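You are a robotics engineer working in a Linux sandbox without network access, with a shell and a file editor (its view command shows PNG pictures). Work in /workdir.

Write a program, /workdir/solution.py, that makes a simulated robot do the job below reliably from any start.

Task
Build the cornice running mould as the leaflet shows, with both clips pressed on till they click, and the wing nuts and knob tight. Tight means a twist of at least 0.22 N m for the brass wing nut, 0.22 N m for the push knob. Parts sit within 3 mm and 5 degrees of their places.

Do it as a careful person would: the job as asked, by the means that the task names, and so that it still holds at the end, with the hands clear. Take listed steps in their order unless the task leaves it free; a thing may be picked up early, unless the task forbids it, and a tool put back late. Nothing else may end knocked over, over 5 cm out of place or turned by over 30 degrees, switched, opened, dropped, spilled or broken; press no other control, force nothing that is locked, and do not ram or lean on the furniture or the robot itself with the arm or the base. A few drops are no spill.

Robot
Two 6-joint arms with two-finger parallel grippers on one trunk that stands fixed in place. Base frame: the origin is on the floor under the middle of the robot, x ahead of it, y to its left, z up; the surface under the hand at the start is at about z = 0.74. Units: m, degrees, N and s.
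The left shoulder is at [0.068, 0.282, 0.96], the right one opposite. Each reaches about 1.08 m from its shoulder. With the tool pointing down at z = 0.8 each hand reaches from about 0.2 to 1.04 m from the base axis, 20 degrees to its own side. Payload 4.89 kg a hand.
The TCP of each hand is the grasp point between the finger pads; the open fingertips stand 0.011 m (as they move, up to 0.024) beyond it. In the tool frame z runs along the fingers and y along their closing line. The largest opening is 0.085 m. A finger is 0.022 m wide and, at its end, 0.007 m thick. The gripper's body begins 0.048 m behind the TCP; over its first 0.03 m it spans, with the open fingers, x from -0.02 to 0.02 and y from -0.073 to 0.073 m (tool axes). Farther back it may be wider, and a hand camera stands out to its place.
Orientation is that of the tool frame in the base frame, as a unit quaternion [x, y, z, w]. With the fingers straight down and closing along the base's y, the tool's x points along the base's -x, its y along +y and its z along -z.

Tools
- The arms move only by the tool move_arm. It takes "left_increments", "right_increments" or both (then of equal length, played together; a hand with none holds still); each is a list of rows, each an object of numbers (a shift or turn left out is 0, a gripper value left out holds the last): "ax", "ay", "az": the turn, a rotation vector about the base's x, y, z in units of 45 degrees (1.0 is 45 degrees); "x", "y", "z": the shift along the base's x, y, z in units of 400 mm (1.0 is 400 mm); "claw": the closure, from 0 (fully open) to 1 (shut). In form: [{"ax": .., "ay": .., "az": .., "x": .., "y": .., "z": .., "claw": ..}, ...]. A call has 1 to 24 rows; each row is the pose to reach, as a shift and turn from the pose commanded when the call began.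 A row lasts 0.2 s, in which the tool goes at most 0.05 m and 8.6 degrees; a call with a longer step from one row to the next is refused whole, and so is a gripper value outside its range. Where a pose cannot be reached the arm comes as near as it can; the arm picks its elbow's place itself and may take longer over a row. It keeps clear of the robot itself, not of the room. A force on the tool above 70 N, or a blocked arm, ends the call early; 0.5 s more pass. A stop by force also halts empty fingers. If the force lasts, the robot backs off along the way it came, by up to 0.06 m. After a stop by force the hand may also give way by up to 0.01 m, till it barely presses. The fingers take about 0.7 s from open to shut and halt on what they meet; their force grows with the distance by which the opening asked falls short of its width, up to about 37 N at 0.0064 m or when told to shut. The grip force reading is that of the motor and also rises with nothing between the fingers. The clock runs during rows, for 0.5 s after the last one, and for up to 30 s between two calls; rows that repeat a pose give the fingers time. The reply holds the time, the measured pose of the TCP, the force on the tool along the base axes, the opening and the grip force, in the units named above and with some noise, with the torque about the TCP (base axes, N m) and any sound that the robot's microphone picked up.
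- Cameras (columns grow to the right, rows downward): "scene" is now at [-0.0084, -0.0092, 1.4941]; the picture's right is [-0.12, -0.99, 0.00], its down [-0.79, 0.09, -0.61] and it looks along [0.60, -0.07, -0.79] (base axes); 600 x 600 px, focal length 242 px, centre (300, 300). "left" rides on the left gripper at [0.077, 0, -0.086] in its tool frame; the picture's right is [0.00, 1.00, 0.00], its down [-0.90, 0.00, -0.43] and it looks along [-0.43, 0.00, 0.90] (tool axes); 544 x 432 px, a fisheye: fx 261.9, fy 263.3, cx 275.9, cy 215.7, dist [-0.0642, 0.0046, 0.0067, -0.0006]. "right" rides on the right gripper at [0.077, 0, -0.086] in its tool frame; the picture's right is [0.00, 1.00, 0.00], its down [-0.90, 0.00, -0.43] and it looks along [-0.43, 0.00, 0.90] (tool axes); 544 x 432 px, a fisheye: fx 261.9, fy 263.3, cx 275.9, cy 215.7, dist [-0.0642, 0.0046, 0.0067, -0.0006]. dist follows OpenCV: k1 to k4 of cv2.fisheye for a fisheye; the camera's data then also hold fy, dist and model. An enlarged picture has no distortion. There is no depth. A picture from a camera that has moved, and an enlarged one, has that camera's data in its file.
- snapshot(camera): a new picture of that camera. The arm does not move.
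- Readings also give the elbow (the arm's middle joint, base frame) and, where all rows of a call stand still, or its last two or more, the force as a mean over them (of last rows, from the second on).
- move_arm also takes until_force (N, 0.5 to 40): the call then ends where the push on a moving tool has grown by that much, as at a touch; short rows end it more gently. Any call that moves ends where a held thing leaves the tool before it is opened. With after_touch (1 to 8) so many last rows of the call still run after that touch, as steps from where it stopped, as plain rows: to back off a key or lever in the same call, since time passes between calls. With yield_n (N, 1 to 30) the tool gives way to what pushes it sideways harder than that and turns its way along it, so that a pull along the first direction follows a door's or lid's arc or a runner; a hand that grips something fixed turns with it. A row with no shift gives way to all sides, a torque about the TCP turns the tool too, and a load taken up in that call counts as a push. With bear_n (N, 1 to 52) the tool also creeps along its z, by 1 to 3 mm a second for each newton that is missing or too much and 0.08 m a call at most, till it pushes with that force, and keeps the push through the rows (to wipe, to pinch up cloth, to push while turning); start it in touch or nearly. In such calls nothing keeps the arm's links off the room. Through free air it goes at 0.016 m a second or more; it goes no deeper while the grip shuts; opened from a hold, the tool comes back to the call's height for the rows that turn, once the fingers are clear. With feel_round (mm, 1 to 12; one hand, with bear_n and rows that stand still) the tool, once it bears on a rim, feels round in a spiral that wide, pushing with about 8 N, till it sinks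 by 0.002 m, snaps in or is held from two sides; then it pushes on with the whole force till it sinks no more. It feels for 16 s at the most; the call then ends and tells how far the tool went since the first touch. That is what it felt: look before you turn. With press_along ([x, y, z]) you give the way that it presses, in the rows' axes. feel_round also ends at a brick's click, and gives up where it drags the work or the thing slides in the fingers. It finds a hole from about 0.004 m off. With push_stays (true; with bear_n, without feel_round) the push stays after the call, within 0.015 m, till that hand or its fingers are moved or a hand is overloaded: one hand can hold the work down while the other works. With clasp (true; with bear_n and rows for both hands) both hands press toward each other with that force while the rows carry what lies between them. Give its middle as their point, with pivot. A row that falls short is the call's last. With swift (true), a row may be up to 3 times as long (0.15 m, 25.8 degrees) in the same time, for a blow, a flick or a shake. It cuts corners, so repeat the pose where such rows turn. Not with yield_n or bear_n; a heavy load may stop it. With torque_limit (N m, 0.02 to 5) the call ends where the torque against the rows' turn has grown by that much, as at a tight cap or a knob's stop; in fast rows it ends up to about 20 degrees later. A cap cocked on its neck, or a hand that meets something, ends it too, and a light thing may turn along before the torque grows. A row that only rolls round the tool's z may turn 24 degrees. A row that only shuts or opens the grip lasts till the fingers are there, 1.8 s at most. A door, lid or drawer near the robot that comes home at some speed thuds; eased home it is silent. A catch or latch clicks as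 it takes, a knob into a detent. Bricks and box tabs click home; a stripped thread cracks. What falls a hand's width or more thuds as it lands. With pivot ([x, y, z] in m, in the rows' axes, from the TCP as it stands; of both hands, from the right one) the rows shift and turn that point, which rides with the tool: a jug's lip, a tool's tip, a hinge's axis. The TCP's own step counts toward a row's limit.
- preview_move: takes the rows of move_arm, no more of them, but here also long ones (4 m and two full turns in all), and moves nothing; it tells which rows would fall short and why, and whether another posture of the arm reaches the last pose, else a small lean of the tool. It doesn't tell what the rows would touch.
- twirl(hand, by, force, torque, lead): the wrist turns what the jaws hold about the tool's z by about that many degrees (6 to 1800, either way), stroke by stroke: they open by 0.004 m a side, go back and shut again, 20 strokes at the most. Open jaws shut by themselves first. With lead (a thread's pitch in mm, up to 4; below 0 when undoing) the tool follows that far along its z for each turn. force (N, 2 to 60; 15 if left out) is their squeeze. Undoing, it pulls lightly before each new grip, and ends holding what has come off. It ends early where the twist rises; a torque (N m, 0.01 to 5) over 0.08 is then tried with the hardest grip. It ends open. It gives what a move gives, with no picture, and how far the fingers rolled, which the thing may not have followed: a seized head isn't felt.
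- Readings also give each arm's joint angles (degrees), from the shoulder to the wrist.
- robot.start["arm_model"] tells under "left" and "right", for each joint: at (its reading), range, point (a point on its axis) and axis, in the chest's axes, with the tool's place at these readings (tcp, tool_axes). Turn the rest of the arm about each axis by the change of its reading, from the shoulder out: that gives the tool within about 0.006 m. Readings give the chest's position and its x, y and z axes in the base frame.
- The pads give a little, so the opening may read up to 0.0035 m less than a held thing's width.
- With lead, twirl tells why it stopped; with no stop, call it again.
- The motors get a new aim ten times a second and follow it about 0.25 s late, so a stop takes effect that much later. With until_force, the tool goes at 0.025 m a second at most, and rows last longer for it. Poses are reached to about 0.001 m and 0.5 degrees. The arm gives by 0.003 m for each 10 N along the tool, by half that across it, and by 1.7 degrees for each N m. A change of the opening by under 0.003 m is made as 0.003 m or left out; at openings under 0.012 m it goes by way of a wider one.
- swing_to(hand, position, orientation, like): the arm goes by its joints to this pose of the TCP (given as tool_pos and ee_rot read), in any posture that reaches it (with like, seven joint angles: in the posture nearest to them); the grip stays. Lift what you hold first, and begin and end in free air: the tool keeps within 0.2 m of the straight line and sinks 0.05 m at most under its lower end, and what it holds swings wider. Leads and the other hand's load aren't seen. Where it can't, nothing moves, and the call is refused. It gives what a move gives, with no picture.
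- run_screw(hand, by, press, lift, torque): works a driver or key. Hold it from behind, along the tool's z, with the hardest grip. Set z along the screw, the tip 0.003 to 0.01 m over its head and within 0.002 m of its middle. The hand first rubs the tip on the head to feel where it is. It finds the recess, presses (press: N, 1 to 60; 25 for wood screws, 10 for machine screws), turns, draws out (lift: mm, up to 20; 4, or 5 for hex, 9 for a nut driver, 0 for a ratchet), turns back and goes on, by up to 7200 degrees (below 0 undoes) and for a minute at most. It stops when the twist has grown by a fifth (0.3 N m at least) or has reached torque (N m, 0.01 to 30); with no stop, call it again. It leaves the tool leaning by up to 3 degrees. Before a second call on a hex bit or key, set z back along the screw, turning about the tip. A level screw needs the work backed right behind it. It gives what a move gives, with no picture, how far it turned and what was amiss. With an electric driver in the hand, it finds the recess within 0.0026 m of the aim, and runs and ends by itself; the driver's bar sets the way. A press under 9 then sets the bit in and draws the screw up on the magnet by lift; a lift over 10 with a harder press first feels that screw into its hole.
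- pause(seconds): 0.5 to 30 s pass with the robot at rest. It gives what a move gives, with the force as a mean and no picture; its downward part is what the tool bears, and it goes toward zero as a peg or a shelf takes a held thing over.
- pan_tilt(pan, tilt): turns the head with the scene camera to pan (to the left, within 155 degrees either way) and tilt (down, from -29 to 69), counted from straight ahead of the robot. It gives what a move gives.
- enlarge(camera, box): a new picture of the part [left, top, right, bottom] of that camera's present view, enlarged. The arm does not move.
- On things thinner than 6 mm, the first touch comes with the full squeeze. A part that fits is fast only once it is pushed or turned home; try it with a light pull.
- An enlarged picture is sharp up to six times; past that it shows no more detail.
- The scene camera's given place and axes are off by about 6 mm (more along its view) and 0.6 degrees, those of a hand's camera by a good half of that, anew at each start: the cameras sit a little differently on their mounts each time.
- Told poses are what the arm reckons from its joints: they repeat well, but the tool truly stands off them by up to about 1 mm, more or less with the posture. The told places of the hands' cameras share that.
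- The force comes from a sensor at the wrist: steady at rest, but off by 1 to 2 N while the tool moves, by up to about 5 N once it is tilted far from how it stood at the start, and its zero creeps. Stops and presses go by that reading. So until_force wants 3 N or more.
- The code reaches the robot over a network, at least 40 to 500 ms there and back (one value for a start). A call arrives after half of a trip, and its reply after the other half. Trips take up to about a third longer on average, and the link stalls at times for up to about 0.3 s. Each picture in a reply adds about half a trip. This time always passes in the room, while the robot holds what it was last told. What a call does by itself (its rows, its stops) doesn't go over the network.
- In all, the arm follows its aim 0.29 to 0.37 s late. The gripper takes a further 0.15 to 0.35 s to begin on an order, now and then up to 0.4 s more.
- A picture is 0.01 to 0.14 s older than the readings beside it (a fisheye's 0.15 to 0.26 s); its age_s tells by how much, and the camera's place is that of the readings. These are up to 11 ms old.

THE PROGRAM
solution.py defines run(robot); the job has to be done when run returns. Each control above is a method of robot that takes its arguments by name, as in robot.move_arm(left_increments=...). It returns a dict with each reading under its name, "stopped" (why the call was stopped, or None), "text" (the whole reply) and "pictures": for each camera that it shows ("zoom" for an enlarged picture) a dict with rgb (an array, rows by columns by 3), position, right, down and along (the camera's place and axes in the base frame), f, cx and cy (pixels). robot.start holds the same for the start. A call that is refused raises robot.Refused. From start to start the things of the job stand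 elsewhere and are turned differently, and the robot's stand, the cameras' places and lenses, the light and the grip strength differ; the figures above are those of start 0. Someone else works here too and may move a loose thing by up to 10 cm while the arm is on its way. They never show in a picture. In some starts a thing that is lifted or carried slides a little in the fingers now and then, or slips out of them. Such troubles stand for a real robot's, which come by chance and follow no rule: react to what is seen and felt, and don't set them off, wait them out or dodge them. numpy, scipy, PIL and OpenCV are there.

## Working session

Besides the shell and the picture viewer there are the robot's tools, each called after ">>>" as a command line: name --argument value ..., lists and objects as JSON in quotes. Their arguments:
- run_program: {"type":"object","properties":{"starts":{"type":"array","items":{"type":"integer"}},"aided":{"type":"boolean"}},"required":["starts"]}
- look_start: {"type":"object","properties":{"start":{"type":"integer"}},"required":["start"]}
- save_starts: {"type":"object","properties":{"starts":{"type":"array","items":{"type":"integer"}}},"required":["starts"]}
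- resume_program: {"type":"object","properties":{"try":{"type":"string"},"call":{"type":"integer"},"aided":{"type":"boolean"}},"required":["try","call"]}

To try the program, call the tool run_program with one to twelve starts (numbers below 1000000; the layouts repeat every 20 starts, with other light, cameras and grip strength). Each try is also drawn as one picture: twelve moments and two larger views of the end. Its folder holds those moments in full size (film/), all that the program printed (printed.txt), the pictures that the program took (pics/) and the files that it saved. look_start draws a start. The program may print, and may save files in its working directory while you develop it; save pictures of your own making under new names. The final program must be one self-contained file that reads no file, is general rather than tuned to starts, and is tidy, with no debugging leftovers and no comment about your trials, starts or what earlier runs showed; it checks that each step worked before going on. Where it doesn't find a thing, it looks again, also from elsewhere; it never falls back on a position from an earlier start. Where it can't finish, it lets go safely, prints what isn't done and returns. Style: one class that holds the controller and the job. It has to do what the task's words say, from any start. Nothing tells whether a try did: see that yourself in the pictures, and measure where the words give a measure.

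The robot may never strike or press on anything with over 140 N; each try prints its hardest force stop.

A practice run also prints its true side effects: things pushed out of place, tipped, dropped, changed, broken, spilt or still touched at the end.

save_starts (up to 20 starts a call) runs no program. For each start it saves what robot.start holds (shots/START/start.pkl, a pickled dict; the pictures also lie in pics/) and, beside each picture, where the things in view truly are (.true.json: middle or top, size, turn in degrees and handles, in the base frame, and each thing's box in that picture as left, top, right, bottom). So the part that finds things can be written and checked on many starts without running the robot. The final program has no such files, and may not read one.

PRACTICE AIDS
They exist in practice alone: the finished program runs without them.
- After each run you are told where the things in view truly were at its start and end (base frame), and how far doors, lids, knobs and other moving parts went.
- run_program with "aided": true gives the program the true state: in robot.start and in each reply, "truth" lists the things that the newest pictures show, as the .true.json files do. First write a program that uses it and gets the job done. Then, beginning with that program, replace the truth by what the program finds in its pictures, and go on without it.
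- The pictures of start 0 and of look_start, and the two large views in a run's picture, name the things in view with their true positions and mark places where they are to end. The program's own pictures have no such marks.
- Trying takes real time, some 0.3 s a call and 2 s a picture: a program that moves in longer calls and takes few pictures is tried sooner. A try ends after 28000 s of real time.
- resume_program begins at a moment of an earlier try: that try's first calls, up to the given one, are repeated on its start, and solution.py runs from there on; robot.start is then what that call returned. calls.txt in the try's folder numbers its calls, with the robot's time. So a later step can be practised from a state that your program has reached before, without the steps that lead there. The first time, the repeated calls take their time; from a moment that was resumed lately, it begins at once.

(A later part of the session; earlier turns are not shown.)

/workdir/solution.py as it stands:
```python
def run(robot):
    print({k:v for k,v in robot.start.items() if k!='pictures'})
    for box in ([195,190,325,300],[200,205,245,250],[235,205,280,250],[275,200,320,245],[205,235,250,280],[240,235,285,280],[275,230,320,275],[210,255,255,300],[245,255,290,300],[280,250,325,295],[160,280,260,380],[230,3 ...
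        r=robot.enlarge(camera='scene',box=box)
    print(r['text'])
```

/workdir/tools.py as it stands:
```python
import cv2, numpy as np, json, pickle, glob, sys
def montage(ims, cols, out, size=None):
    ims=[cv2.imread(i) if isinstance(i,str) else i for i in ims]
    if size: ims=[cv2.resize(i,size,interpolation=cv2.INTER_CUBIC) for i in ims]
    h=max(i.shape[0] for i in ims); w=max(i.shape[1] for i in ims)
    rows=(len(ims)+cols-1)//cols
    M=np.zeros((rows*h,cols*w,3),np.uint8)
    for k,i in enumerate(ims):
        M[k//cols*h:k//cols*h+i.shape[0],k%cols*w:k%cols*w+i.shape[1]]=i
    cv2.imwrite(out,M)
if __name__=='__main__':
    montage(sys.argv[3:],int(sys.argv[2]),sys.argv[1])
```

View /workdir/tmp/a.png

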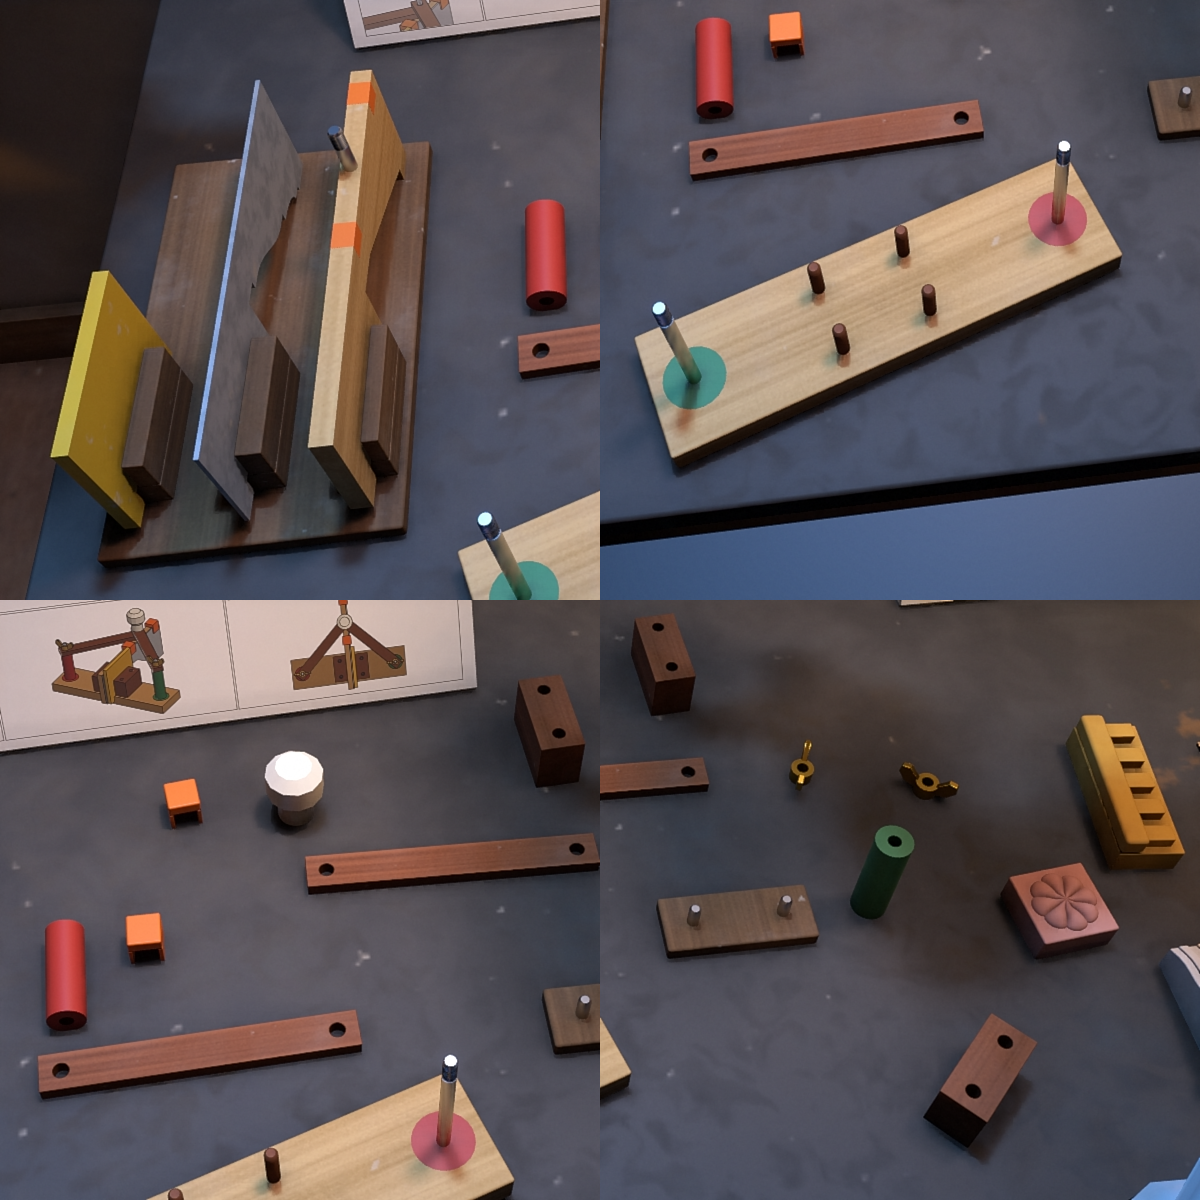

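```bash
cd /workdir; python3 - <<'EOF'
import json,cv2,pickle
from tools import *
ims=[]
for s in range(20):
    d=pickle.load(open(f'shots/{s}/start.pkl','rb'))
    p=d['pictures']['scene']
    print(s,d['left_tool_pos'],d['right_tool_pos'],d['chest position'],d['head pan, tilt'],p['position'],p['f'], d['pictures']['left']['f'])
    # ortho view
    xs=np.linspace(0.85,0.15,350); ys=np.linspace(0.6,-0.65,625)
    X,Y=np.meshgrid(xs,ys,indexing='ij')
    P=np.stack([X,Y,np.full_like(X,0.74)],-1)-np.array(p['position'])
    z=P@np.array(p['along']);u=P@np.array(p['right'])/z*p['f']+p['cx'];v=P@np.array(p['down'])/z*p['f']+p['cy']
    im=cv2.remap(np.array(p['rgb'])[...,::-1],u.astype('f'),v.astype('f'),cv2.INTER_CUBIC)
    cv2.putText(im,str(s),(5,25),0,0.9,(255,255,255),2)
    ims.append(im)
montage(ims[:12],3,'tmp/a.png')
montage(ims[12:],3,'tmp/b.png')
print(p.keys(), d['pictures']['left'].keys())
EOF
```

```text
0 [0.6158, 0.318, 1.0251] [0.6063, -0.259, 1.0129] [0.0, -0.0, 0.9601] [-6.7, 52.6] [-0.0084 -0.0092  1.4941] 241.9 261.9
1 [0.6789, 0.2301, 1.0189] [0.7211, -0.3361, 1.0108] [0.0001, 0.0002, 0.9601] [-0.7, 58.9] [-1.5000e-02 -9.0000e-04  1.4859e+00] 280.3 261.9
2 [0.6221, 0.283, 0.9955] [0.6004, -0.1951, 1.0693] [0.0001, -0.0001, 0.9601] [-2.0, 59.7] [-0.0161 -0.0024  1.4849] 227.8 261.9
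3 [0.5943, 0.359, 1.008] [0.6038, -0.1765, 1.0092] [0.0002, 0.0002, 0.9601] [4.3, 67.8] [-0.0268  0.0045  1.4757] 257.7 261.9
4 [0.5131, 0.2259, 1.0567] [0.5169, -0.2169, 1.0384] [0.0, 0.0, 0.9599] [-0.6, 66.7] [-2.5100e-02 -7.0000e-04  1.4768e+00] 234.0 261.9
5 [0.671, 0.2272, 0.9914] [0.5743, -0.407, 1.0656] [0.0, 0.0001, 0.96] [0.1, 54.9] [-1.0500e-02  2.0000e-04  1.4909e+00] 288.6 261.9
6 [0.4912, 0.3389, 0.9939] [0.5606, -0.0182, 1.0207] [0.0, -0.0002, 0.9601] [14.4, 56.8] [-0.0149  0.0182  1.4885] 232.0 261.9
7 [0.5735, 0.2982, 1.0285] [0.6907, -0.3141, 0.9999] [0.0001, -0.0001, 0.9601] [3.6, 60.7] [-0.0174  0.0044  1.4837] 304.1 261.9
8 [0.5427, 0.1395, 0.9955] [0.5849, -0.3012, 1.0574] [-0.0001, 0.0001, 0.96] [-1.7, 65.9] [-0.024  -0.0018  1.4778] 305.0 261.9
9 [0.5627, 0.2768, 1.0354] [0.6037, -0.1624, 1.0445] [0.0003, -0.0001, 0.96] [11.7, 59.0] [-0.0167  0.0143  1.4857] 283.2 261.9
10 [0.5477, 0.1202, 1.0748] [0.6573, -0.4141, 1.0444] [0.0, -0.0001, 0.9598] [6.3, 54.5] [-0.0104  0.0084  1.4915] 231.4 261.9
11 [0.6706, 0.3782, 1.0145] [0.5735, -0.1897, 1.0652] [-0.0, 0.0002, 0.96] [2.2, 60.1] [-0.0167  0.0027  1.4844] 298.2 261.9
12 [0.5415, 0.1441, 1.0712] [0.5077, -0.3305, 1.0146] [-0.0001, 0.0001, 0.9599] [1.6, 62.8] [-0.0199  0.0019  1.4813] 268.2 261.9
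13 [0.5071, 0.3353, 0.9831] [0.6262, -0.0649, 0.9948] [-0.0, 0.0001, 0.9601] [8.8, 58.3] [-0.0153  0.011   1.4865] 264.7 261.9
14 [0.5375, 0.1591, 0.9901] [0.6656, -0.2469, 1.0308] [0.0, 0.0001, 0.9601] [5.6, 59.5] [-0.0162  0.0068  1.485 ] 305.2 261.9
15 [0.603, 0.3511, 1.0865] [0.6189, -0.1946, 1.0726] [0.0001, 0.0, 0.9599] [6.0, 58.9] [-0.0155  0.0075  1.4859] 231.3 261.9
16 [0.5439, 0.3387, 0.9944] [0.5429, -0.1383, 1.0497] [0.0001, 0.0001, 0.96] [-1.5, 61.6] [-0.0184 -0.0018  1.4826] 290.3 261.9
17 [0.5744, 0.172, 1.0776] [0.6616, -0.463, 1.0577] [-0.0, -0.0, 0.9599] [-9.1, 54.7] [-0.0112 -0.012   1.4912] 246.0 261.9
18 [0.5412, 0.1451, 1.072] [0.651, -0.43, 1.0657] [0.0001, 0.0002, 0.9601] [3.8, 59.5] [-0.016   0.0047  1.4851] 244.6 261.9
19 [0.595, 0.1582, 1.0401] [0.6866, -0.3279, 0.9905] [-0.0001, -0.0002, 0.9597] [6.2, 60.6] [-0.0175  0.0075  1.4838] 263.9 261.9
dict_keys(['position', 'right', 'down', 'along', 'f', 'cx', 'cy', 'age_s', 'rgb']) dict_keys(['position', 'right', 'down', 'along', 'f', 'cx', 'cy', 'fy', 'dist', 'model', 'age_s', 'rgb'])
```

View /workdir/tmp/a.png

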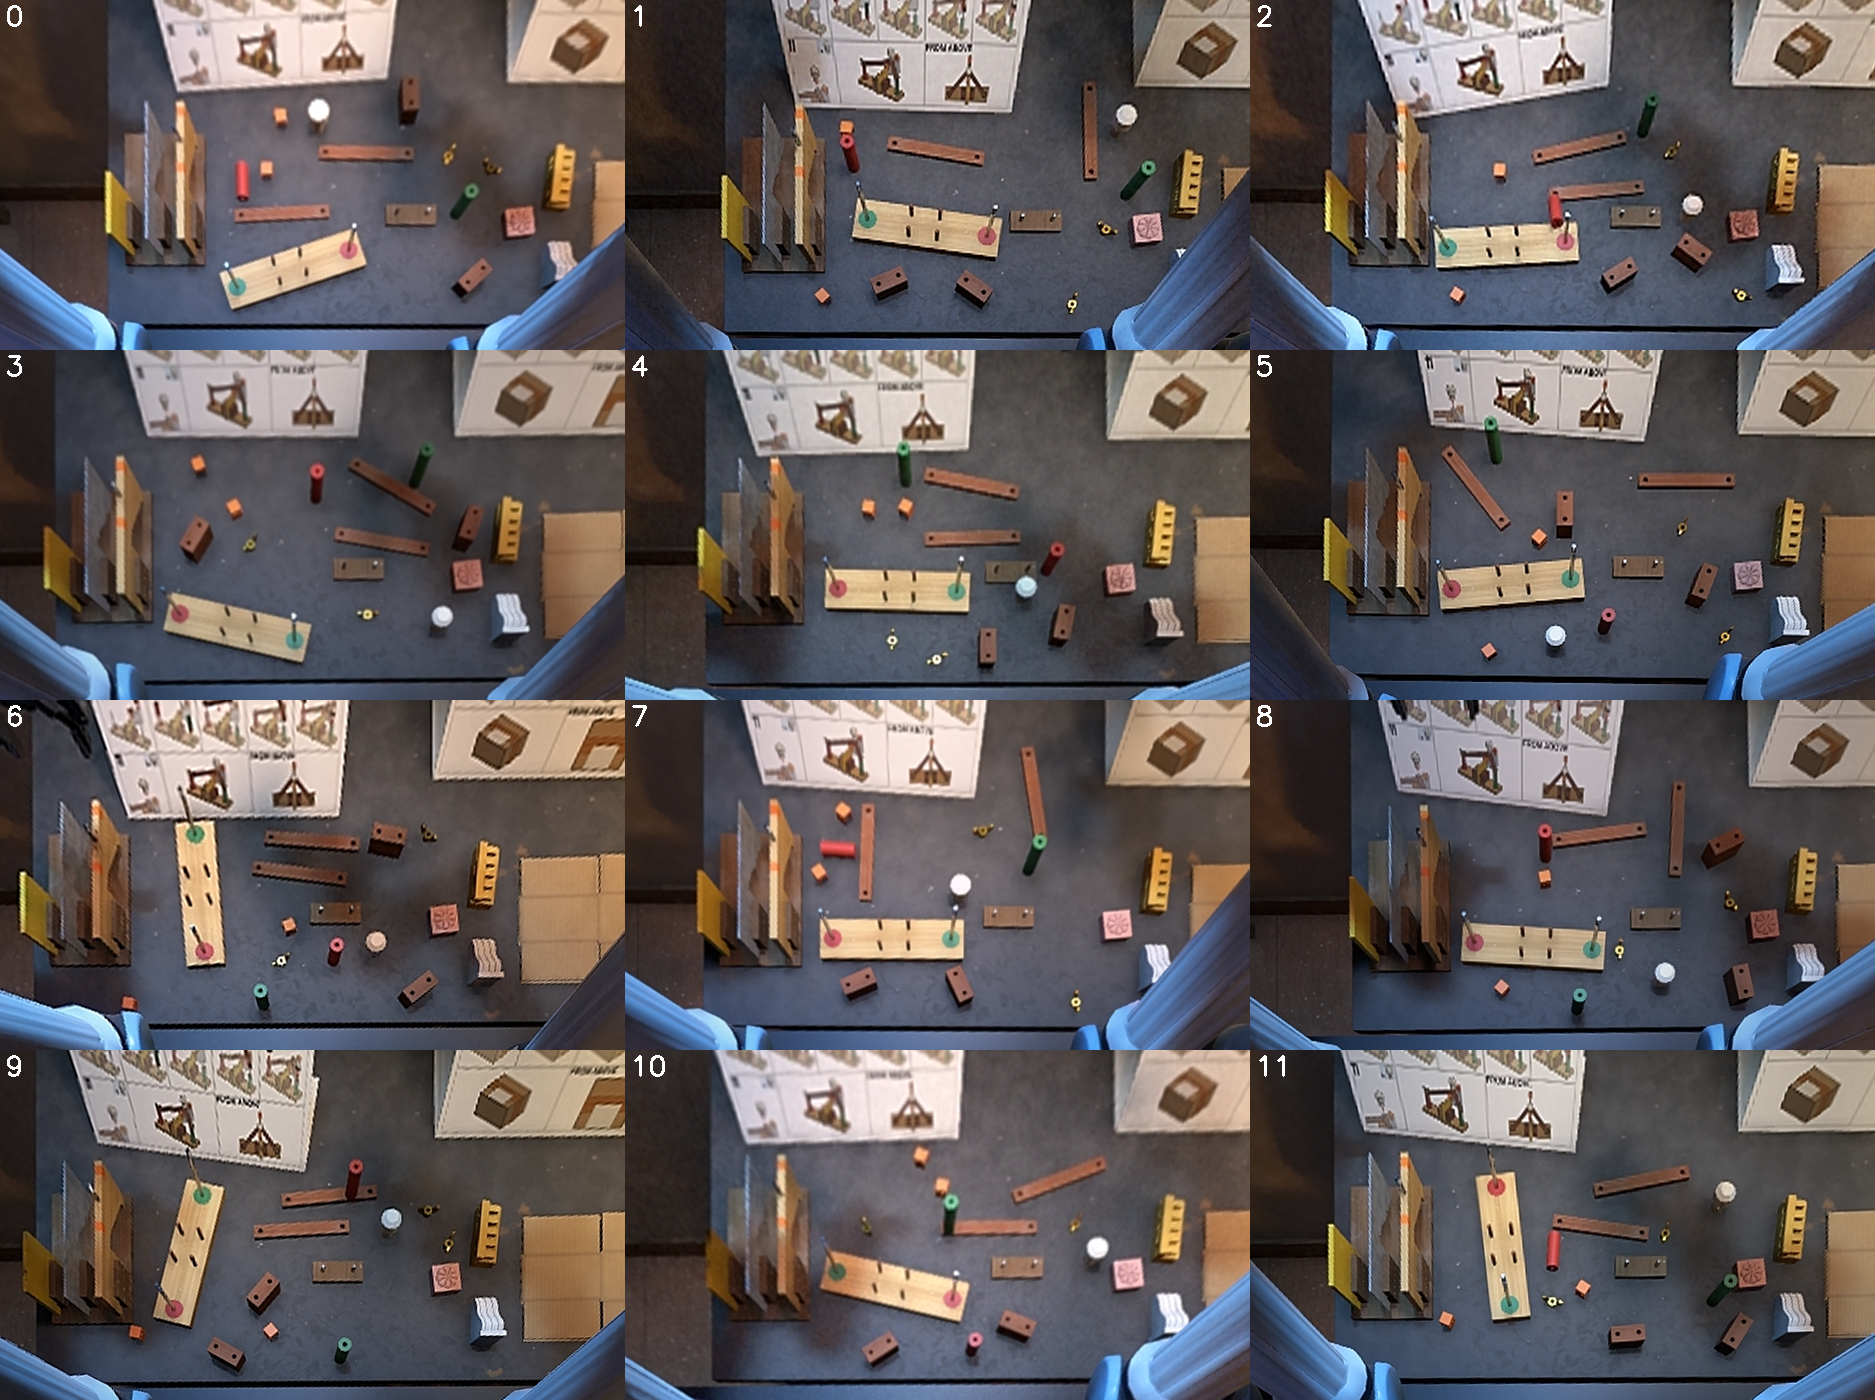

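View /workdir/tmp/b.png

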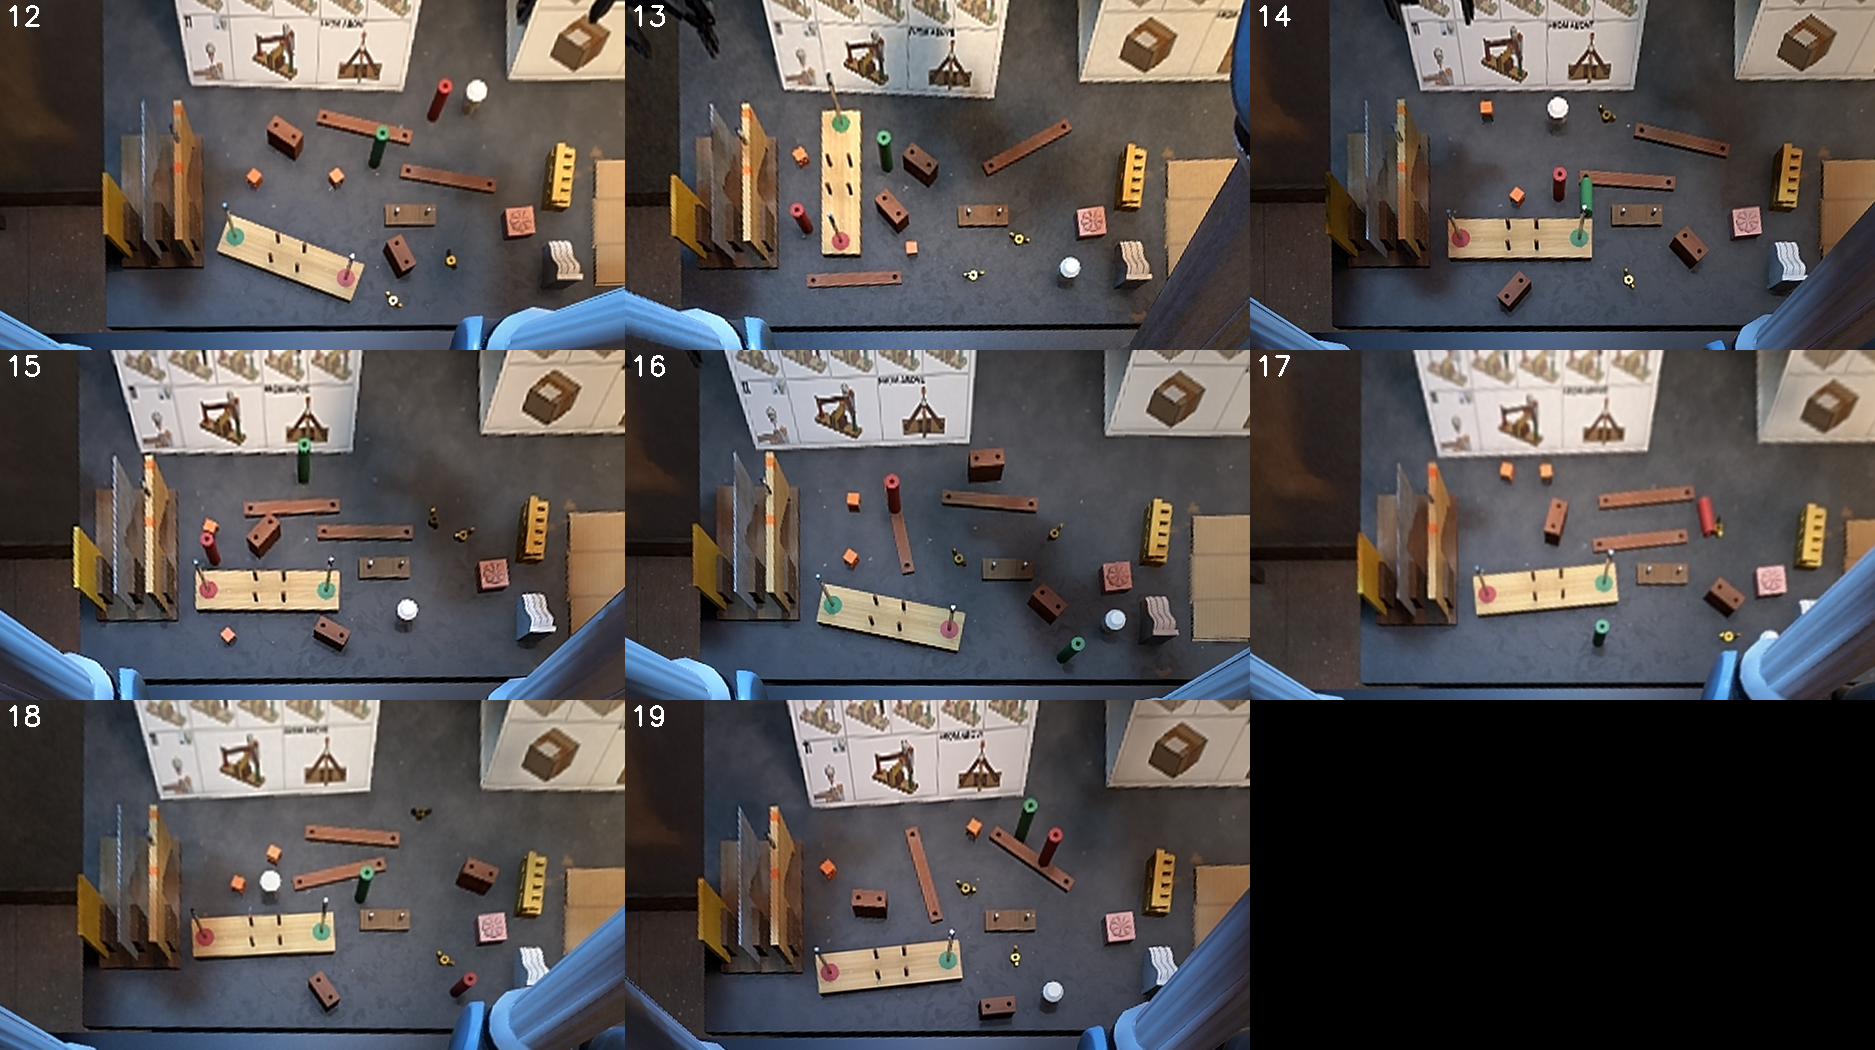

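```bash
cd /workdir; mkdir -p dev; cat > dev/base0.py <<'EOF'
import numpy as np, cv2, pickle
from scipy.spatial.transform import Rotation as Rot
DOWN=np.array([[-1.,0,0],[0,1,0],[0,0,-1]])
def rz(a): return Rot.from_euler('z',a,degrees=True).as_matrix()
def ry(a): return Rot.from_euler('y',a,degrees=True).as_matrix()
def rx(a): return Rot.from_euler('x',a,degrees=True).as_matrix()
def project(p,P):
    P=np.atleast_2d(P)-np.array(p['position'])
    c=P@np.array([p['right'],p['down'],p['along']]).T
    if p.get('model')=='fisheye':
        r=np.hypot(c[:,0],c[:,1])+1e-12; th=np.arctan2(r,c[:,2]); k=p['dist']
        d=th*(1+k[0]*th**2+k[1]*th**4+k[2]*th**6+k[3]*th**8)/r
    else: d=1/c[:,2]
    return np.stack([c[:,0]*d*p['f']+p['cx'],c[:,1]*d*p.get('fy',p['f'])+p['cy']],1)
class B:
    def __init__(s,robot):
        s.r=robot; s.st=robot.start; s.log=[]; s.cam=dict(robot.start.get('pictures',{}))
    def upd(s,r,tag=''):
        if 'left_tool_pos' in r: s.st=r
        s.cam.update(r.get('pictures') or {})
        s.log.append((tag,r)); return r
    def pose(s,h): return np.array(s.st[h+'_tool_pos']),Rot.from_quat(s.st[h+'_ee_rot']).as_matrix()
    def go(s,h,p=None,R=None,claw=None,step=0.04,hold=0,**kw):
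        p0,R0=s.pose(h)
        d=np.zeros(3) if p is None else np.array(p)-p0
        w=np.zeros(3) if R is None else Rot.from_matrix(R@R0.T).as_rotvec(degrees=True)
        n=max(1,int(np.ceil(max(np.linalg.norm(d)/step,np.linalg.norm(w)/8))))
        k0=0
        while k0<n:
            m=min(24-hold,n-k0); rows=[]
            for k in range(1,m+1):
                a=k/n
                row=dict(zip(['x','y','z','ax','ay','az'],map(float,list(d*a/0.4)+list(w*a/45))))
                if claw is not None: row['claw']=claw
                rows.append(row)
            rows+=[rows[-1]]*hold
            r=s.upd(s.r.move_arm(**{h+'_increments':rows},**kw),'move'); k0+=m
            if r['stopped']: print('STOP',r['stopped']); break
        return r
    def snap(s,c): return s.upd(s.r.snapshot(camera=c),'snap')
    def zoom(s,c,P,size,tag='zoom'):
        u,v=project(s.cam[c],P)[0]
        W,H=(600,600) if c=='scene' else (544,432)
        u=int(np.clip(u-size/2,0,W-size)); v=int(np.clip(v-size/2,0,H-size))
        return s.upd(s.r.enlarge(camera=c,box=[u,v,u+size,v+size]),tag)
    def save(s): pickle.dump(s.log,open('log.pkl','wb'))
EOF
cat dev/base0.py - > solution.py <<'EOF'
def run(robot):
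    b=B(robot)
    T={t['name']:t for t in robot.start['truth']}
    r=b.go('left',[0.55,0.05,1.02],ry(-30)@DOWN); print(r['text']); print(r.keys(), r['pictures'].keys())
    r=b.snap('left'); print(r['text'])
    L=T['running mould leaflet']; c=np.array(L['centre'])
    ex=rz(L['yaw'])@[1,0,0]; 
    up=np.array([0.5,0,0.866])
    for j in (0.06,-0.015,-0.09):
        for i in (-0.16,-0.08,0,0.08,0.16):
            r=b.zoom('left',c+ex*i+up*j+[-0.015,0,0],90)
    print(r['text']); print({k:v for k,v in r['pictures']['zoom'].items() if k!='rgb'},r['pictures']['zoom']['rgb'].shape, r.keys())
    b.save()
EOF
```

```text
(no output)
```

>>> run_program --starts '[0]' --aided true

```text
start 0: the program ran to its end; ended at 10 s after 17 calls; force stops 0; side effects: none; picture: runs/003_start0/film.png
truly, at the start (base frame, m): mould slipper middle [0.294, 0.014, 0.8], turned 108.0 degrees; cheek block middle [0.273, -0.335, 0.76], turned 43.0 degrees; cheek block middle [0.621, -0.211, 0.76], turned -87.0 degrees; mould stock middle [0.435, 0.21, 0.811], turned -90.0 degrees; zinc cornice profile middle [0.435, 0.27, 0.794], turned -90.0 degrees; packing piece middle [0.37, 0.33, 0.805], turned -90.0 degrees; red pillar middle [0.469, 0.115, 0.751], turned -89.0 degrees; brace middle [0.528, -0.132, 0.745], turned -91.0 degrees; green pillar middle [0.411, -0.312, 0.777], turned 41.0 degrees; brace middle [0.408, 0.037, 0.745], turned -87.0 degrees; saddle clip middle [0.594, 0.039, 0.751], turned -83.0 degrees; saddle clip middle [0.49, 0.066, 0.751], turned -89.0 degrees; brass wing nut middle [0.52, -0.294, 0.75], turned -23.0 degrees; brass wing nut middle [0.497, -0.378, 0.75], turned -128.0 degrees; push knob middle [0.587, -0.036, 0.763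], turned 154.0 degrees; running mould leaflet middle [0.764, 0.042, 0.873], turned -87.0 degrees
truly, at the end (base frame, m): mould slipper middle [0.294, 0.014, 0.8], turned 108.0 degrees; cheek block middle [0.273, -0.335, 0.76], turned 43.0 degrees; cheek block middle [0.621, -0.211, 0.76], turned -87.0 degrees; mould stock middle [0.435, 0.21, 0.811], turned -90.0 degrees; zinc cornice profile middle [0.435, 0.27, 0.794], turned -90.0 degrees; packing piece middle [0.37, 0.33, 0.805], turned -90.0 degrees; red pillar middle [0.469, 0.115, 0.751], turned -89.0 degrees; brace middle [0.528, -0.132, 0.745], turned -91.0 degrees; green pillar middle [0.411, -0.312, 0.777], turned 41.0 degrees; brace middle [0.408, 0.037, 0.745], turned -87.0 degrees; saddle clip middle [0.594, 0.039, 0.751], turned -83.0 degrees; saddle clip middle [0.49, 0.066, 0.751], turned -89.0 degrees; brass wing nut middle [0.52, -0.294, 0.75], turned -23.0 degrees; brass wing nut middle [0.497, -0.378, 0.75], turned -128.0 degrees; push knob middle [0.587, -0.036, 0.763], turned 154.0 degrees; running mould leaflet middle [0.764, 0.042, 0.873], turned -87.0 degrees
clock: 2.2
left_tool_pos: [0.5495, 0.0502, 1.0207]
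left_ee_rot: [0.0, 0.966, 0.002, 0.26]
left_wrist_force: [0.3, 0.7, -0.5]
left_moment: [-0.1, 0.02, -0.09]
left_opening: 0.0853
left_grip_force: 0.1
left_joint angles: [30.3, 10.1, 0.0, 109.4, 146.0, 104.9, 26.9]
left_elbow: [0.1201, 0.376, 1.378]
right_tool_pos: [0.6063, -0.259, 1.0129]
right_ee_rot: [0.002, 1.0, 0.0, -0.001]
right_wrist_force: [-0.4, -0.4, 0.1]
right_moment: [0.07, -0.05, 0.0]
right_opening: 0.0853
right_grip_force: 0.0
right_joint angles: [2.8, 11.0, 0.0, 97.2, 108.1, 90.0, 3.0]
right_elbow: [0.141, -0.409, 1.3771]
left joints allow a turn about the tool's z of: [200.0, -140.0]
chest position: [0.0, -0.0, 0.9601]
chest axes: [[1.0, 0.0, 0.0], [0.0, 1.0, 0.0], [0.0, 0.0, 1.0]]
head pan, tilt: [-6.7, 52.6]
dict_keys(['stopped', 'text', 'clock', 'left_tool_pos', 'left_ee_rot', 'left_wrist_force', 'left_moment', 'left_opening', 'left_grip_force', 'left_joint angles', 'left_elbow', 'right_tool_pos', 'right_ee_rot', 'right_wrist_force', 'right_moment', 'right_opening', 'right_grip_force', 'right_joint angles', 'right_elbow', "left joints allow a turn about the tool's z of", 'chest position', 'chest axes', 'head pan, tilt', 'truth', 'pictures']) dict_keys([])
taken
4.36 times; it has an f, cx and cy of its own
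{'position': array([0.4401, 0.0509, 1.0567]), 'right': array([ 0.e+00,  1.e+00, -1.e-04]), 'down': array([5.657e-01, 1.000e-04, 8.246e-01]), 'along': array([ 8.246e-01, -1.000e-04, -5.657e-01]), 'f': 1141.3, 'cx': 834.0, 'cy': 490.5, 'age_s': 0.221} (544, 544, 3) dict_keys(['stopped', 'text', '4.36 times; it has an f, cx and cy of its own', 'truth', 'pictures'])
```

```bash
cd /workdir; ls runs/003_start0; python3 - <<'EOF'
import sys; sys.path.insert(0,'dev')
from base0 import *
log=pickle.load(open('runs/003_start0/log.pkl','rb'))
Z=[r['pictures']['zoom'] for t,r in log if t=='zoom']
for z in Z: print(z['f'],z['cx'],z['cy'],z['rgb'].shape)
# mosaic in the pinhole plane
F=1800
W,H=2400,1700
M=np.zeros((H,W,3),np.uint8)
for z in Z:
    s=F/z['f']
    A=np.array([[-s,0,W/2+s*z['cx']],[0,-s,H/2+s*z['cy']]])
    w=cv2.warpAffine(z['rgb'][...,::-1],A,(W,H),flags=cv2.INTER_CUBIC)
    m=cv2.warpAffine(np.ones(z['rgb'].shape[:2],'f'),A,(W,H))>0.99
    M[m]=w[m]
cv2.imwrite('tmp/leaf.png',M)
cv2.imwrite('tmp/a.png',cv2.resize(M,None,fx=0.8,fy=0.8,interpolation=cv2.INTER_AREA))
EOF
```

```text
calls.txt
film
film.png
log.pkl
pics
printed.txt
solution.py
1138.7 -262.5 -15.6 (544, 544, 3)
1377.4 -30.9 -69.6 (544, 544, 3)
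1443.4 314.0 -84.5 (544, 544, 3)
1334.4 635.2 -70.3 (544, 544, 3)
1086.8 829.4 -22.9 (544, 544, 3)
1243.7 -286.7 258.6 (544, 544, 3)
1468.3 -34.4 245.3 (544, 544, 3)
1538.8 314.3 239.2 (544, 544, 3)
1423.4 641.3 227.6 (544, 544, 3)
1191.7 856.3 225.7 (544, 544, 3)
1169.9 -255.4 535.2 (544, 544, 3)
1409.7 -21.8 561.8 (544, 544, 3)
1483.1 314.7 558.8 (544, 544, 3)
1373.8 627.7 535.4 (544, 544, 3)
1141.3 834.0 490.5 (544, 544, 3)
```

View /workdir/tmp/a.png

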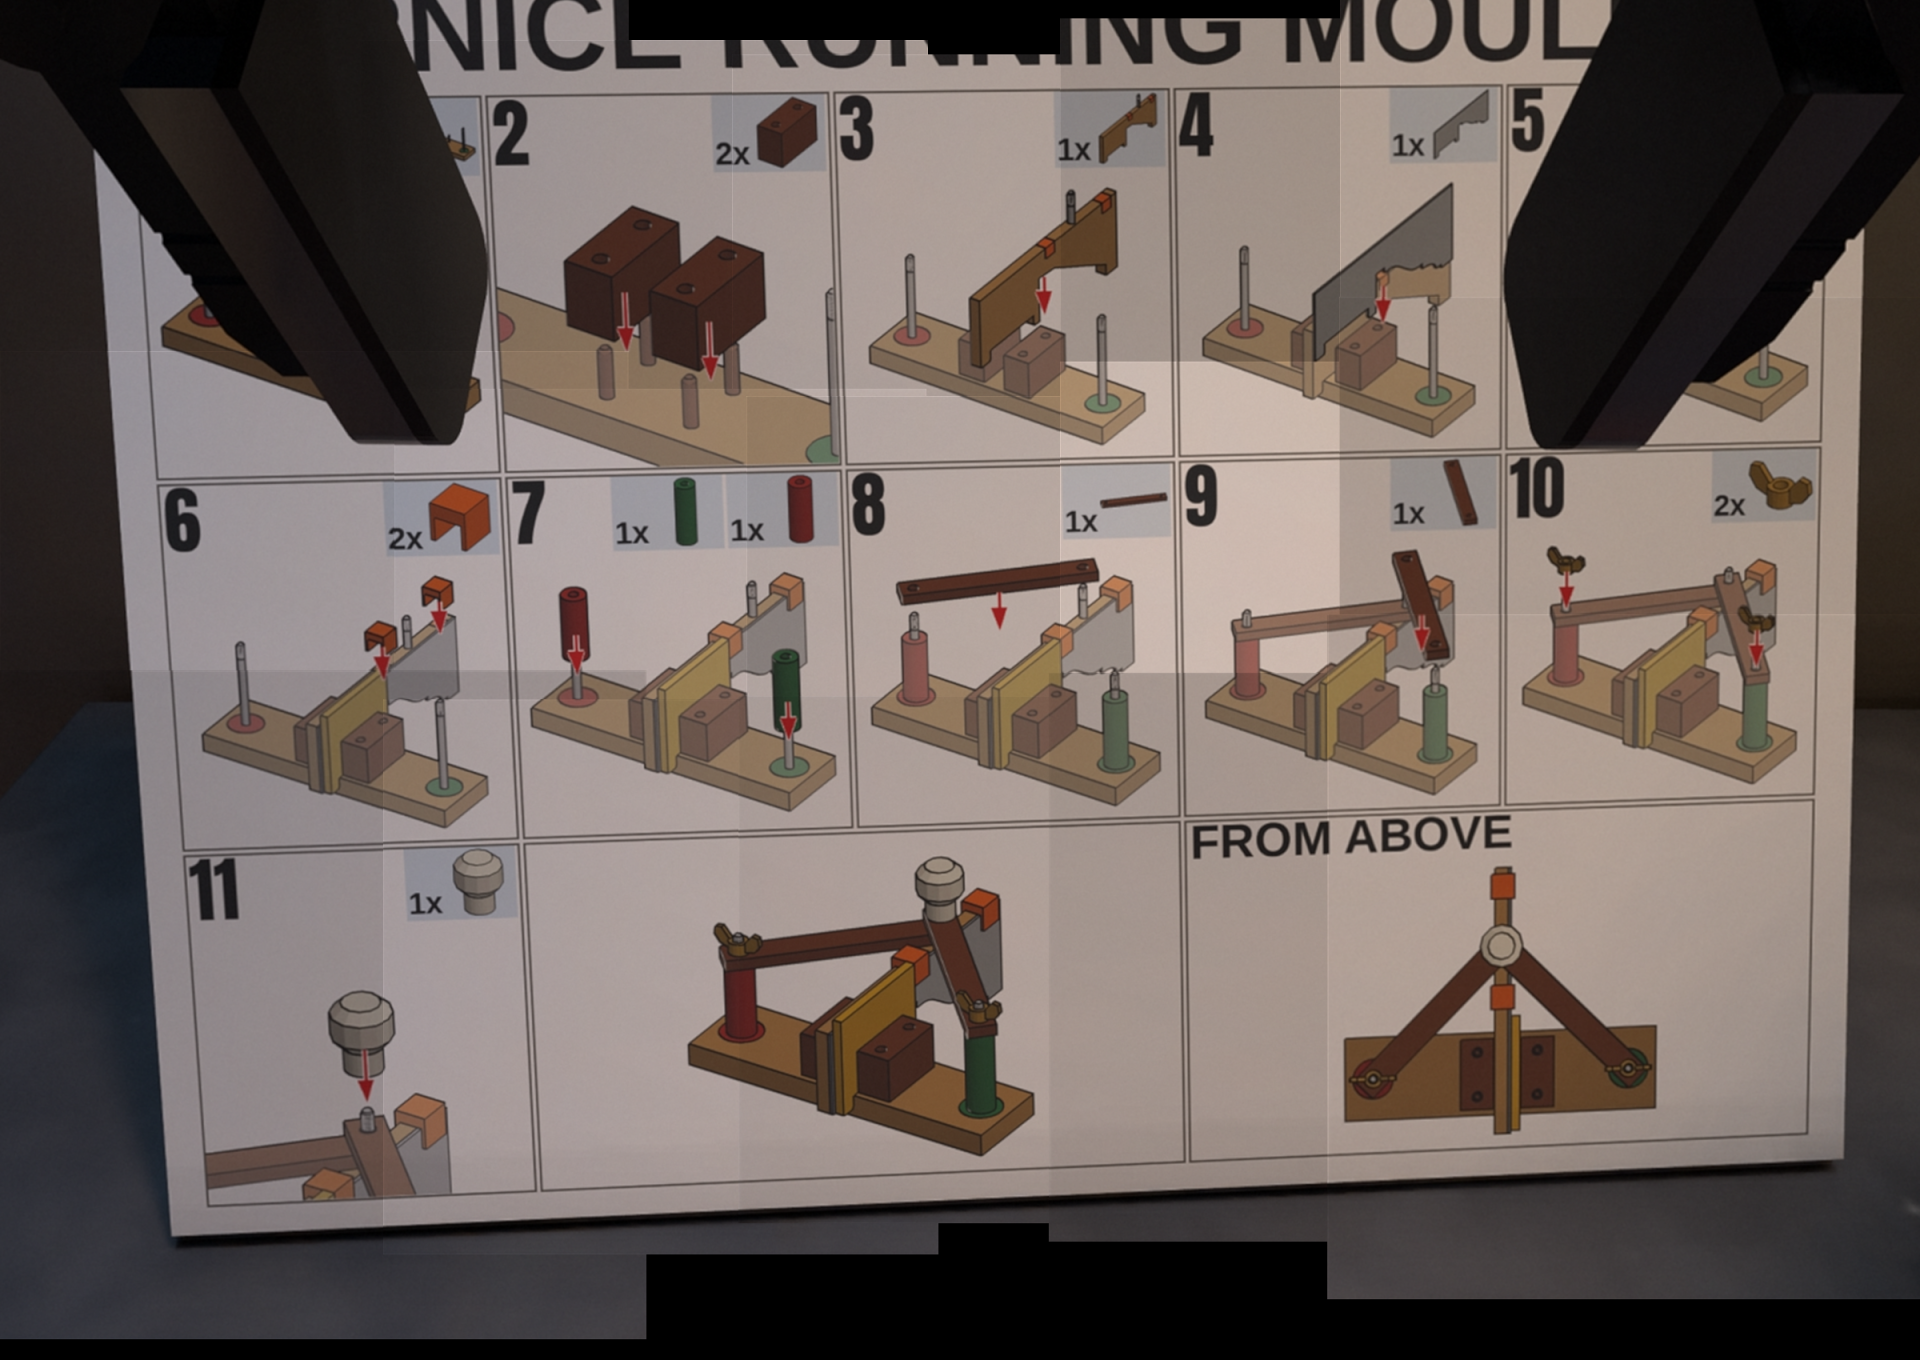

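```bash
cd /workdir
cat dev/base0.py - > solution.py <<'EOF'
def run(robot):
    b=B(robot)
    T={t['name']:t for t in robot.start['truth']}
    # right camera looks along +y, level
    Rr=rz(90)@ry(-64.5)@DOWN
    r=b.go('right',[0.45,-0.1,1.0],Rr); print(r['text'])
    for name,y,x,z in (('mould stock',0.21,0.41,0.82),('zinc',0.27,0.41,0.82),('pack',0.33,0.37,0.835)):
        b.go('left',[x,y,0.93],DOWN,claw=0.6)
        b.snap('left')
        b.go('left',[x,y,z],DOWN,step=0.02)
        b.snap('left')
        r=b.go('left',claw=1.0,hold=2); print(r['left_opening'],r['left_grip_force'],r['left_wrist_force'])
        b.go('left',[x,y,1.07],DOWN,step=0.02)
        r=b.go('left',[x,0.15,1.07],DOWN,hold=3); print(r['left_opening'],r['left_grip_force'],r['left_wrist_force'])
        b.snap('left')
        b.snap('right')
        b.zoom('right',[0.435,0.15,1.04],200,name)
        b.zoom('right',[0.37,0.15,1.04],110,name)
        b.zoom('right',[0.5,0.15,1.05],110,name)
        b.go('left',[x,y,1.07],DOWN)
        b.go('left',[x,y,z+0.07],DOWN)
        r=b.go('left',[x,y,z-0.002],DOWN,step=0.005,until_force=8); print(r['text'])
        b.go('left',claw=0.6,hold=2)
        b.go('left',[x,y,0.95],DOWN)
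    b.save()
EOF
```

```text
(no output)
```

>>> run_program --starts '[0]' --aided true

```text
start 0: the program ran to its end; ended at 82 s after 52 calls; force stops 0; side effects: none; picture: runs/004_start0/film.png
truly, at the start (base frame, m): mould slipper middle [0.294, 0.014, 0.8], turned 108.0 degrees; cheek block middle [0.273, -0.335, 0.76], turned 43.0 degrees; cheek block middle [0.621, -0.211, 0.76], turned -87.0 degrees; mould stock middle [0.435, 0.21, 0.811], turned -90.0 degrees; zinc cornice profile middle [0.435, 0.27, 0.794], turned -90.0 degrees; packing piece middle [0.37, 0.33, 0.805], turned -90.0 degrees; red pillar middle [0.469, 0.115, 0.751], turned -89.0 degrees; brace middle [0.528, -0.132, 0.745], turned -91.0 degrees; green pillar middle [0.411, -0.312, 0.777], turned 41.0 degrees; brace middle [0.408, 0.037, 0.745], turned -87.0 degrees; saddle clip middle [0.594, 0.039, 0.751], turned -83.0 degrees; saddle clip middle [0.49, 0.066, 0.751], turned -89.0 degrees; brass wing nut middle [0.52, -0.294, 0.75], turned -23.0 degrees; brass wing nut middle [0.497, -0.378, 0.75], turned -128.0 degrees; push knob middle [0.587, -0.036, 0.763], turned 154.0 degrees; running mould leaflet middle [0.764, 0.042, 0.873], turned -87.0 degrees
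truly, at the end (base frame, m): mould slipper middle [0.294, 0.014, 0.8], turned 108.0 degrees; cheek block middle [0.273, -0.335, 0.76], turned 43.0 degrees; cheek block middle [0.621, -0.211, 0.76], turned -87.0 degrees; mould stock middle [0.435, 0.21, 0.811], turned -90.0 degrees; zinc cornice profile middle [0.436, 0.27, 0.794], turned -90.0 degrees; packing piece middle [0.371, 0.33, 0.805], turned -90.0 degrees; red pillar middle [0.469, 0.115, 0.751], turned -89.0 degrees; brace middle [0.528, -0.132, 0.745], turned -91.0 degrees; green pillar middle [0.411, -0.312, 0.777], turned 41.0 degrees; brace middle [0.408, 0.037, 0.745], turned -87.0 degrees; saddle clip middle [0.594, 0.039, 0.751], turned -83.0 degrees; saddle clip middle [0.49, 0.066, 0.751], turned -89.0 degrees; brass wing nut middle [0.52, -0.294, 0.75], turned -23.0 degrees; brass wing nut middle [0.497, -0.378, 0.75], turned -128.0 degrees; push knob middle [0.587, -0.036, 0.763], turned 154.0 degrees; running mould leaflet middle [0.764, 0.042, 0.873], turned -87.0 degrees
: the force on the tool changed by as much as was asked; the commanded pose now lies on the row's line, as far along as the tool got
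0.03 36.8 [0.3, 1.7, -0.2]
0.0024 32.1 [-0.1, 0.1, -2.6]
STOP stopped in row 15 (left hand): the force on the tool changed by as much as was asked; the commanded pose now lies on the row's line, as far along as the tool got
clock: 52.2
left_tool_pos: [0.4111, 0.2695, 0.8304]
left_ee_rot: [0.001, 1.0, 0.0, 0.004]
left_wrist_force: [-0.1, -0.5, -1.0]
left_moment: [0.05, -0.25, 0.02]
left_opening: 0.0024
left_grip_force: 32.3
left_joint angles: [2.7, 2.6, 0.0, 140.3, 143.3, 90.0, 2.6]
left_elbow: [0.0788, 0.4119, 1.3849]
right_tool_pos: [0.45, -0.1005, 1.0005]
right_ee_rot: [-0.598, 0.6, 0.377, 0.376]
right_wrist_force: [-0.7, -0.1, 3.1]
right_moment: [-0.41, -0.08, -0.06]
right_opening: 0.0853
right_grip_force: 0.1
right_joint angles: [-4.8, -1.3, 0.0, 133.4, 122.4, 26.1, -100.6]
right_elbow: [0.051, -0.4122, 1.385]
left joints allow a turn about the tool's z of: [170.0, -170.0]
chest position: [0.0, -0.0, 0.9601]
chest axes: [[1.0, 0.0, 0.0], [0.0, 1.0, 0.0], [0.0, 0.0, 1.0]]
head pan, tilt: [-6.7, 52.6]
stopped in row 15 (left hand): the force on the tool changed by as much as was asked; the commanded pose now lies on the row's line, as far along as the tool got
0.008 36.9 [0.6, -0.5, 0.0]
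0.008 36.9 [-0.1, 0.4, -1.1]
STOP stopped in row 15 (left hand): the force on the tool changed by as much as was asked; the commanded pose now lies on the row's line, as far along as the tool got
clock: 78.5
left_tool_pos: [0.3706, 0.3302, 0.8351]
left_ee_rot: [-0.003, 1.0, -0.001, 0.002]
left_wrist_force: [0.3, 0.9, -1.5]
left_moment: [-0.14, 0.04, 0.01]
left_opening: 0.008
left_grip_force: 37.4
left_joint angles: [-8.4, -7.1, 0.0, 148.2, 141.3, 89.9, -8.1]
left_elbow: [0.009, 0.4051, 1.3821]
right_tool_pos: [0.4499, -0.1005, 1.0005]
right_ee_rot: [-0.598, 0.6, 0.377, 0.376]
right_wrist_force: [-0.3, -0.1, 2.5]
right_moment: [-0.33, -0.07, -0.02]
right_opening: 0.0853
right_grip_force: 0.1
right_joint angles: [-4.8, -1.3, 0.0, 133.4, 122.4, 26.1, -100.6]
right_elbow: [0.051, -0.4122, 1.385]
left joints allow a turn about the tool's z of: [160.0, -180.0]
chest position: [0.0, -0.0, 0.9601]
chest axes: [[1.0, 0.0, 0.0], [0.0, 1.0, 0.0], [0.0, 0.0, 1.0]]
head pan, tilt: [-6.7, 52.6]
stopped in row 15 (left hand): the force on the tool changed by as much as was asked; the commanded pose now lies on the row's line, as far along as the tool got
```

```bash
cd /workdir; ls runs/004_start0/pics/*.png | xargs -n1 basename | tr '\n' ' '; grep -E "^0\.|STOP" runs/004_start0/printed.txt; python3 - <<'EOF'
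import sys; sys.path.insert(0,'dev')
from base0 import *
from tools import *
log=pickle.load(open('runs/004_start0/log.pkl','rb'))
Z=[r['pictures']['zoom'] for t,r in log if t in('mould stock','zinc','pack')]
L=[r['pictures']['left'] for t,r in log if t=='snap' and 'left' in r['pictures']]
ims=[z['rgb'][::-1,::-1,::-1] for z in Z]+[z['rgb'][...,::-1] for z in L[1::3]]
montage(ims,3,'tmp/a.png')
im=cv2.imread('tmp/a.png'); cv2.imwrite('tmp/a.png',cv2.resize(im,None,fx=0.7,fy=0.7,interpolation=cv2.INTER_AREA))
EOF
```

```text
000_left.png 000_right.png 000_scene.png 004_left.png 006_left.png 012_left.png 013_right.png 014_zoom.png 015_zoom.png 016_zoom.png 025_left.png 028_left.png 033_left.png 034_right.png 035_zoom.png 036_zoom.png 037_zoom.png 046_left.png 049_left.png 054_left.png 055_right.png 056_zoom.png 057_zoom.png 058_zoom.png 0.012 36.4 [-1.7, 1.1, 5.0]
0.012 36.6 [0.1, 0.4, -2.2]
STOP stopped in row 15 (left hand): the force on the tool changed by as much as was asked; the commanded pose now lies on the row's line, as far along as the tool got
0.03 36.8 [0.3, 1.7, -0.2]
0.0024 32.1 [-0.1, 0.1, -2.6]
STOP stopped in row 15 (left hand): the force on the tool changed by as much as was asked; the commanded pose now lies on the row's line, as far along as the tool got
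0.008 36.9 [0.6, -0.5, 0.0]
0.008 36.9 [-0.1, 0.4, -1.1]
STOP stopped in row 15 (left hand): the force on the tool changed by as much as was asked; the commanded pose now lies on the row's line, as far along as the tool got
```

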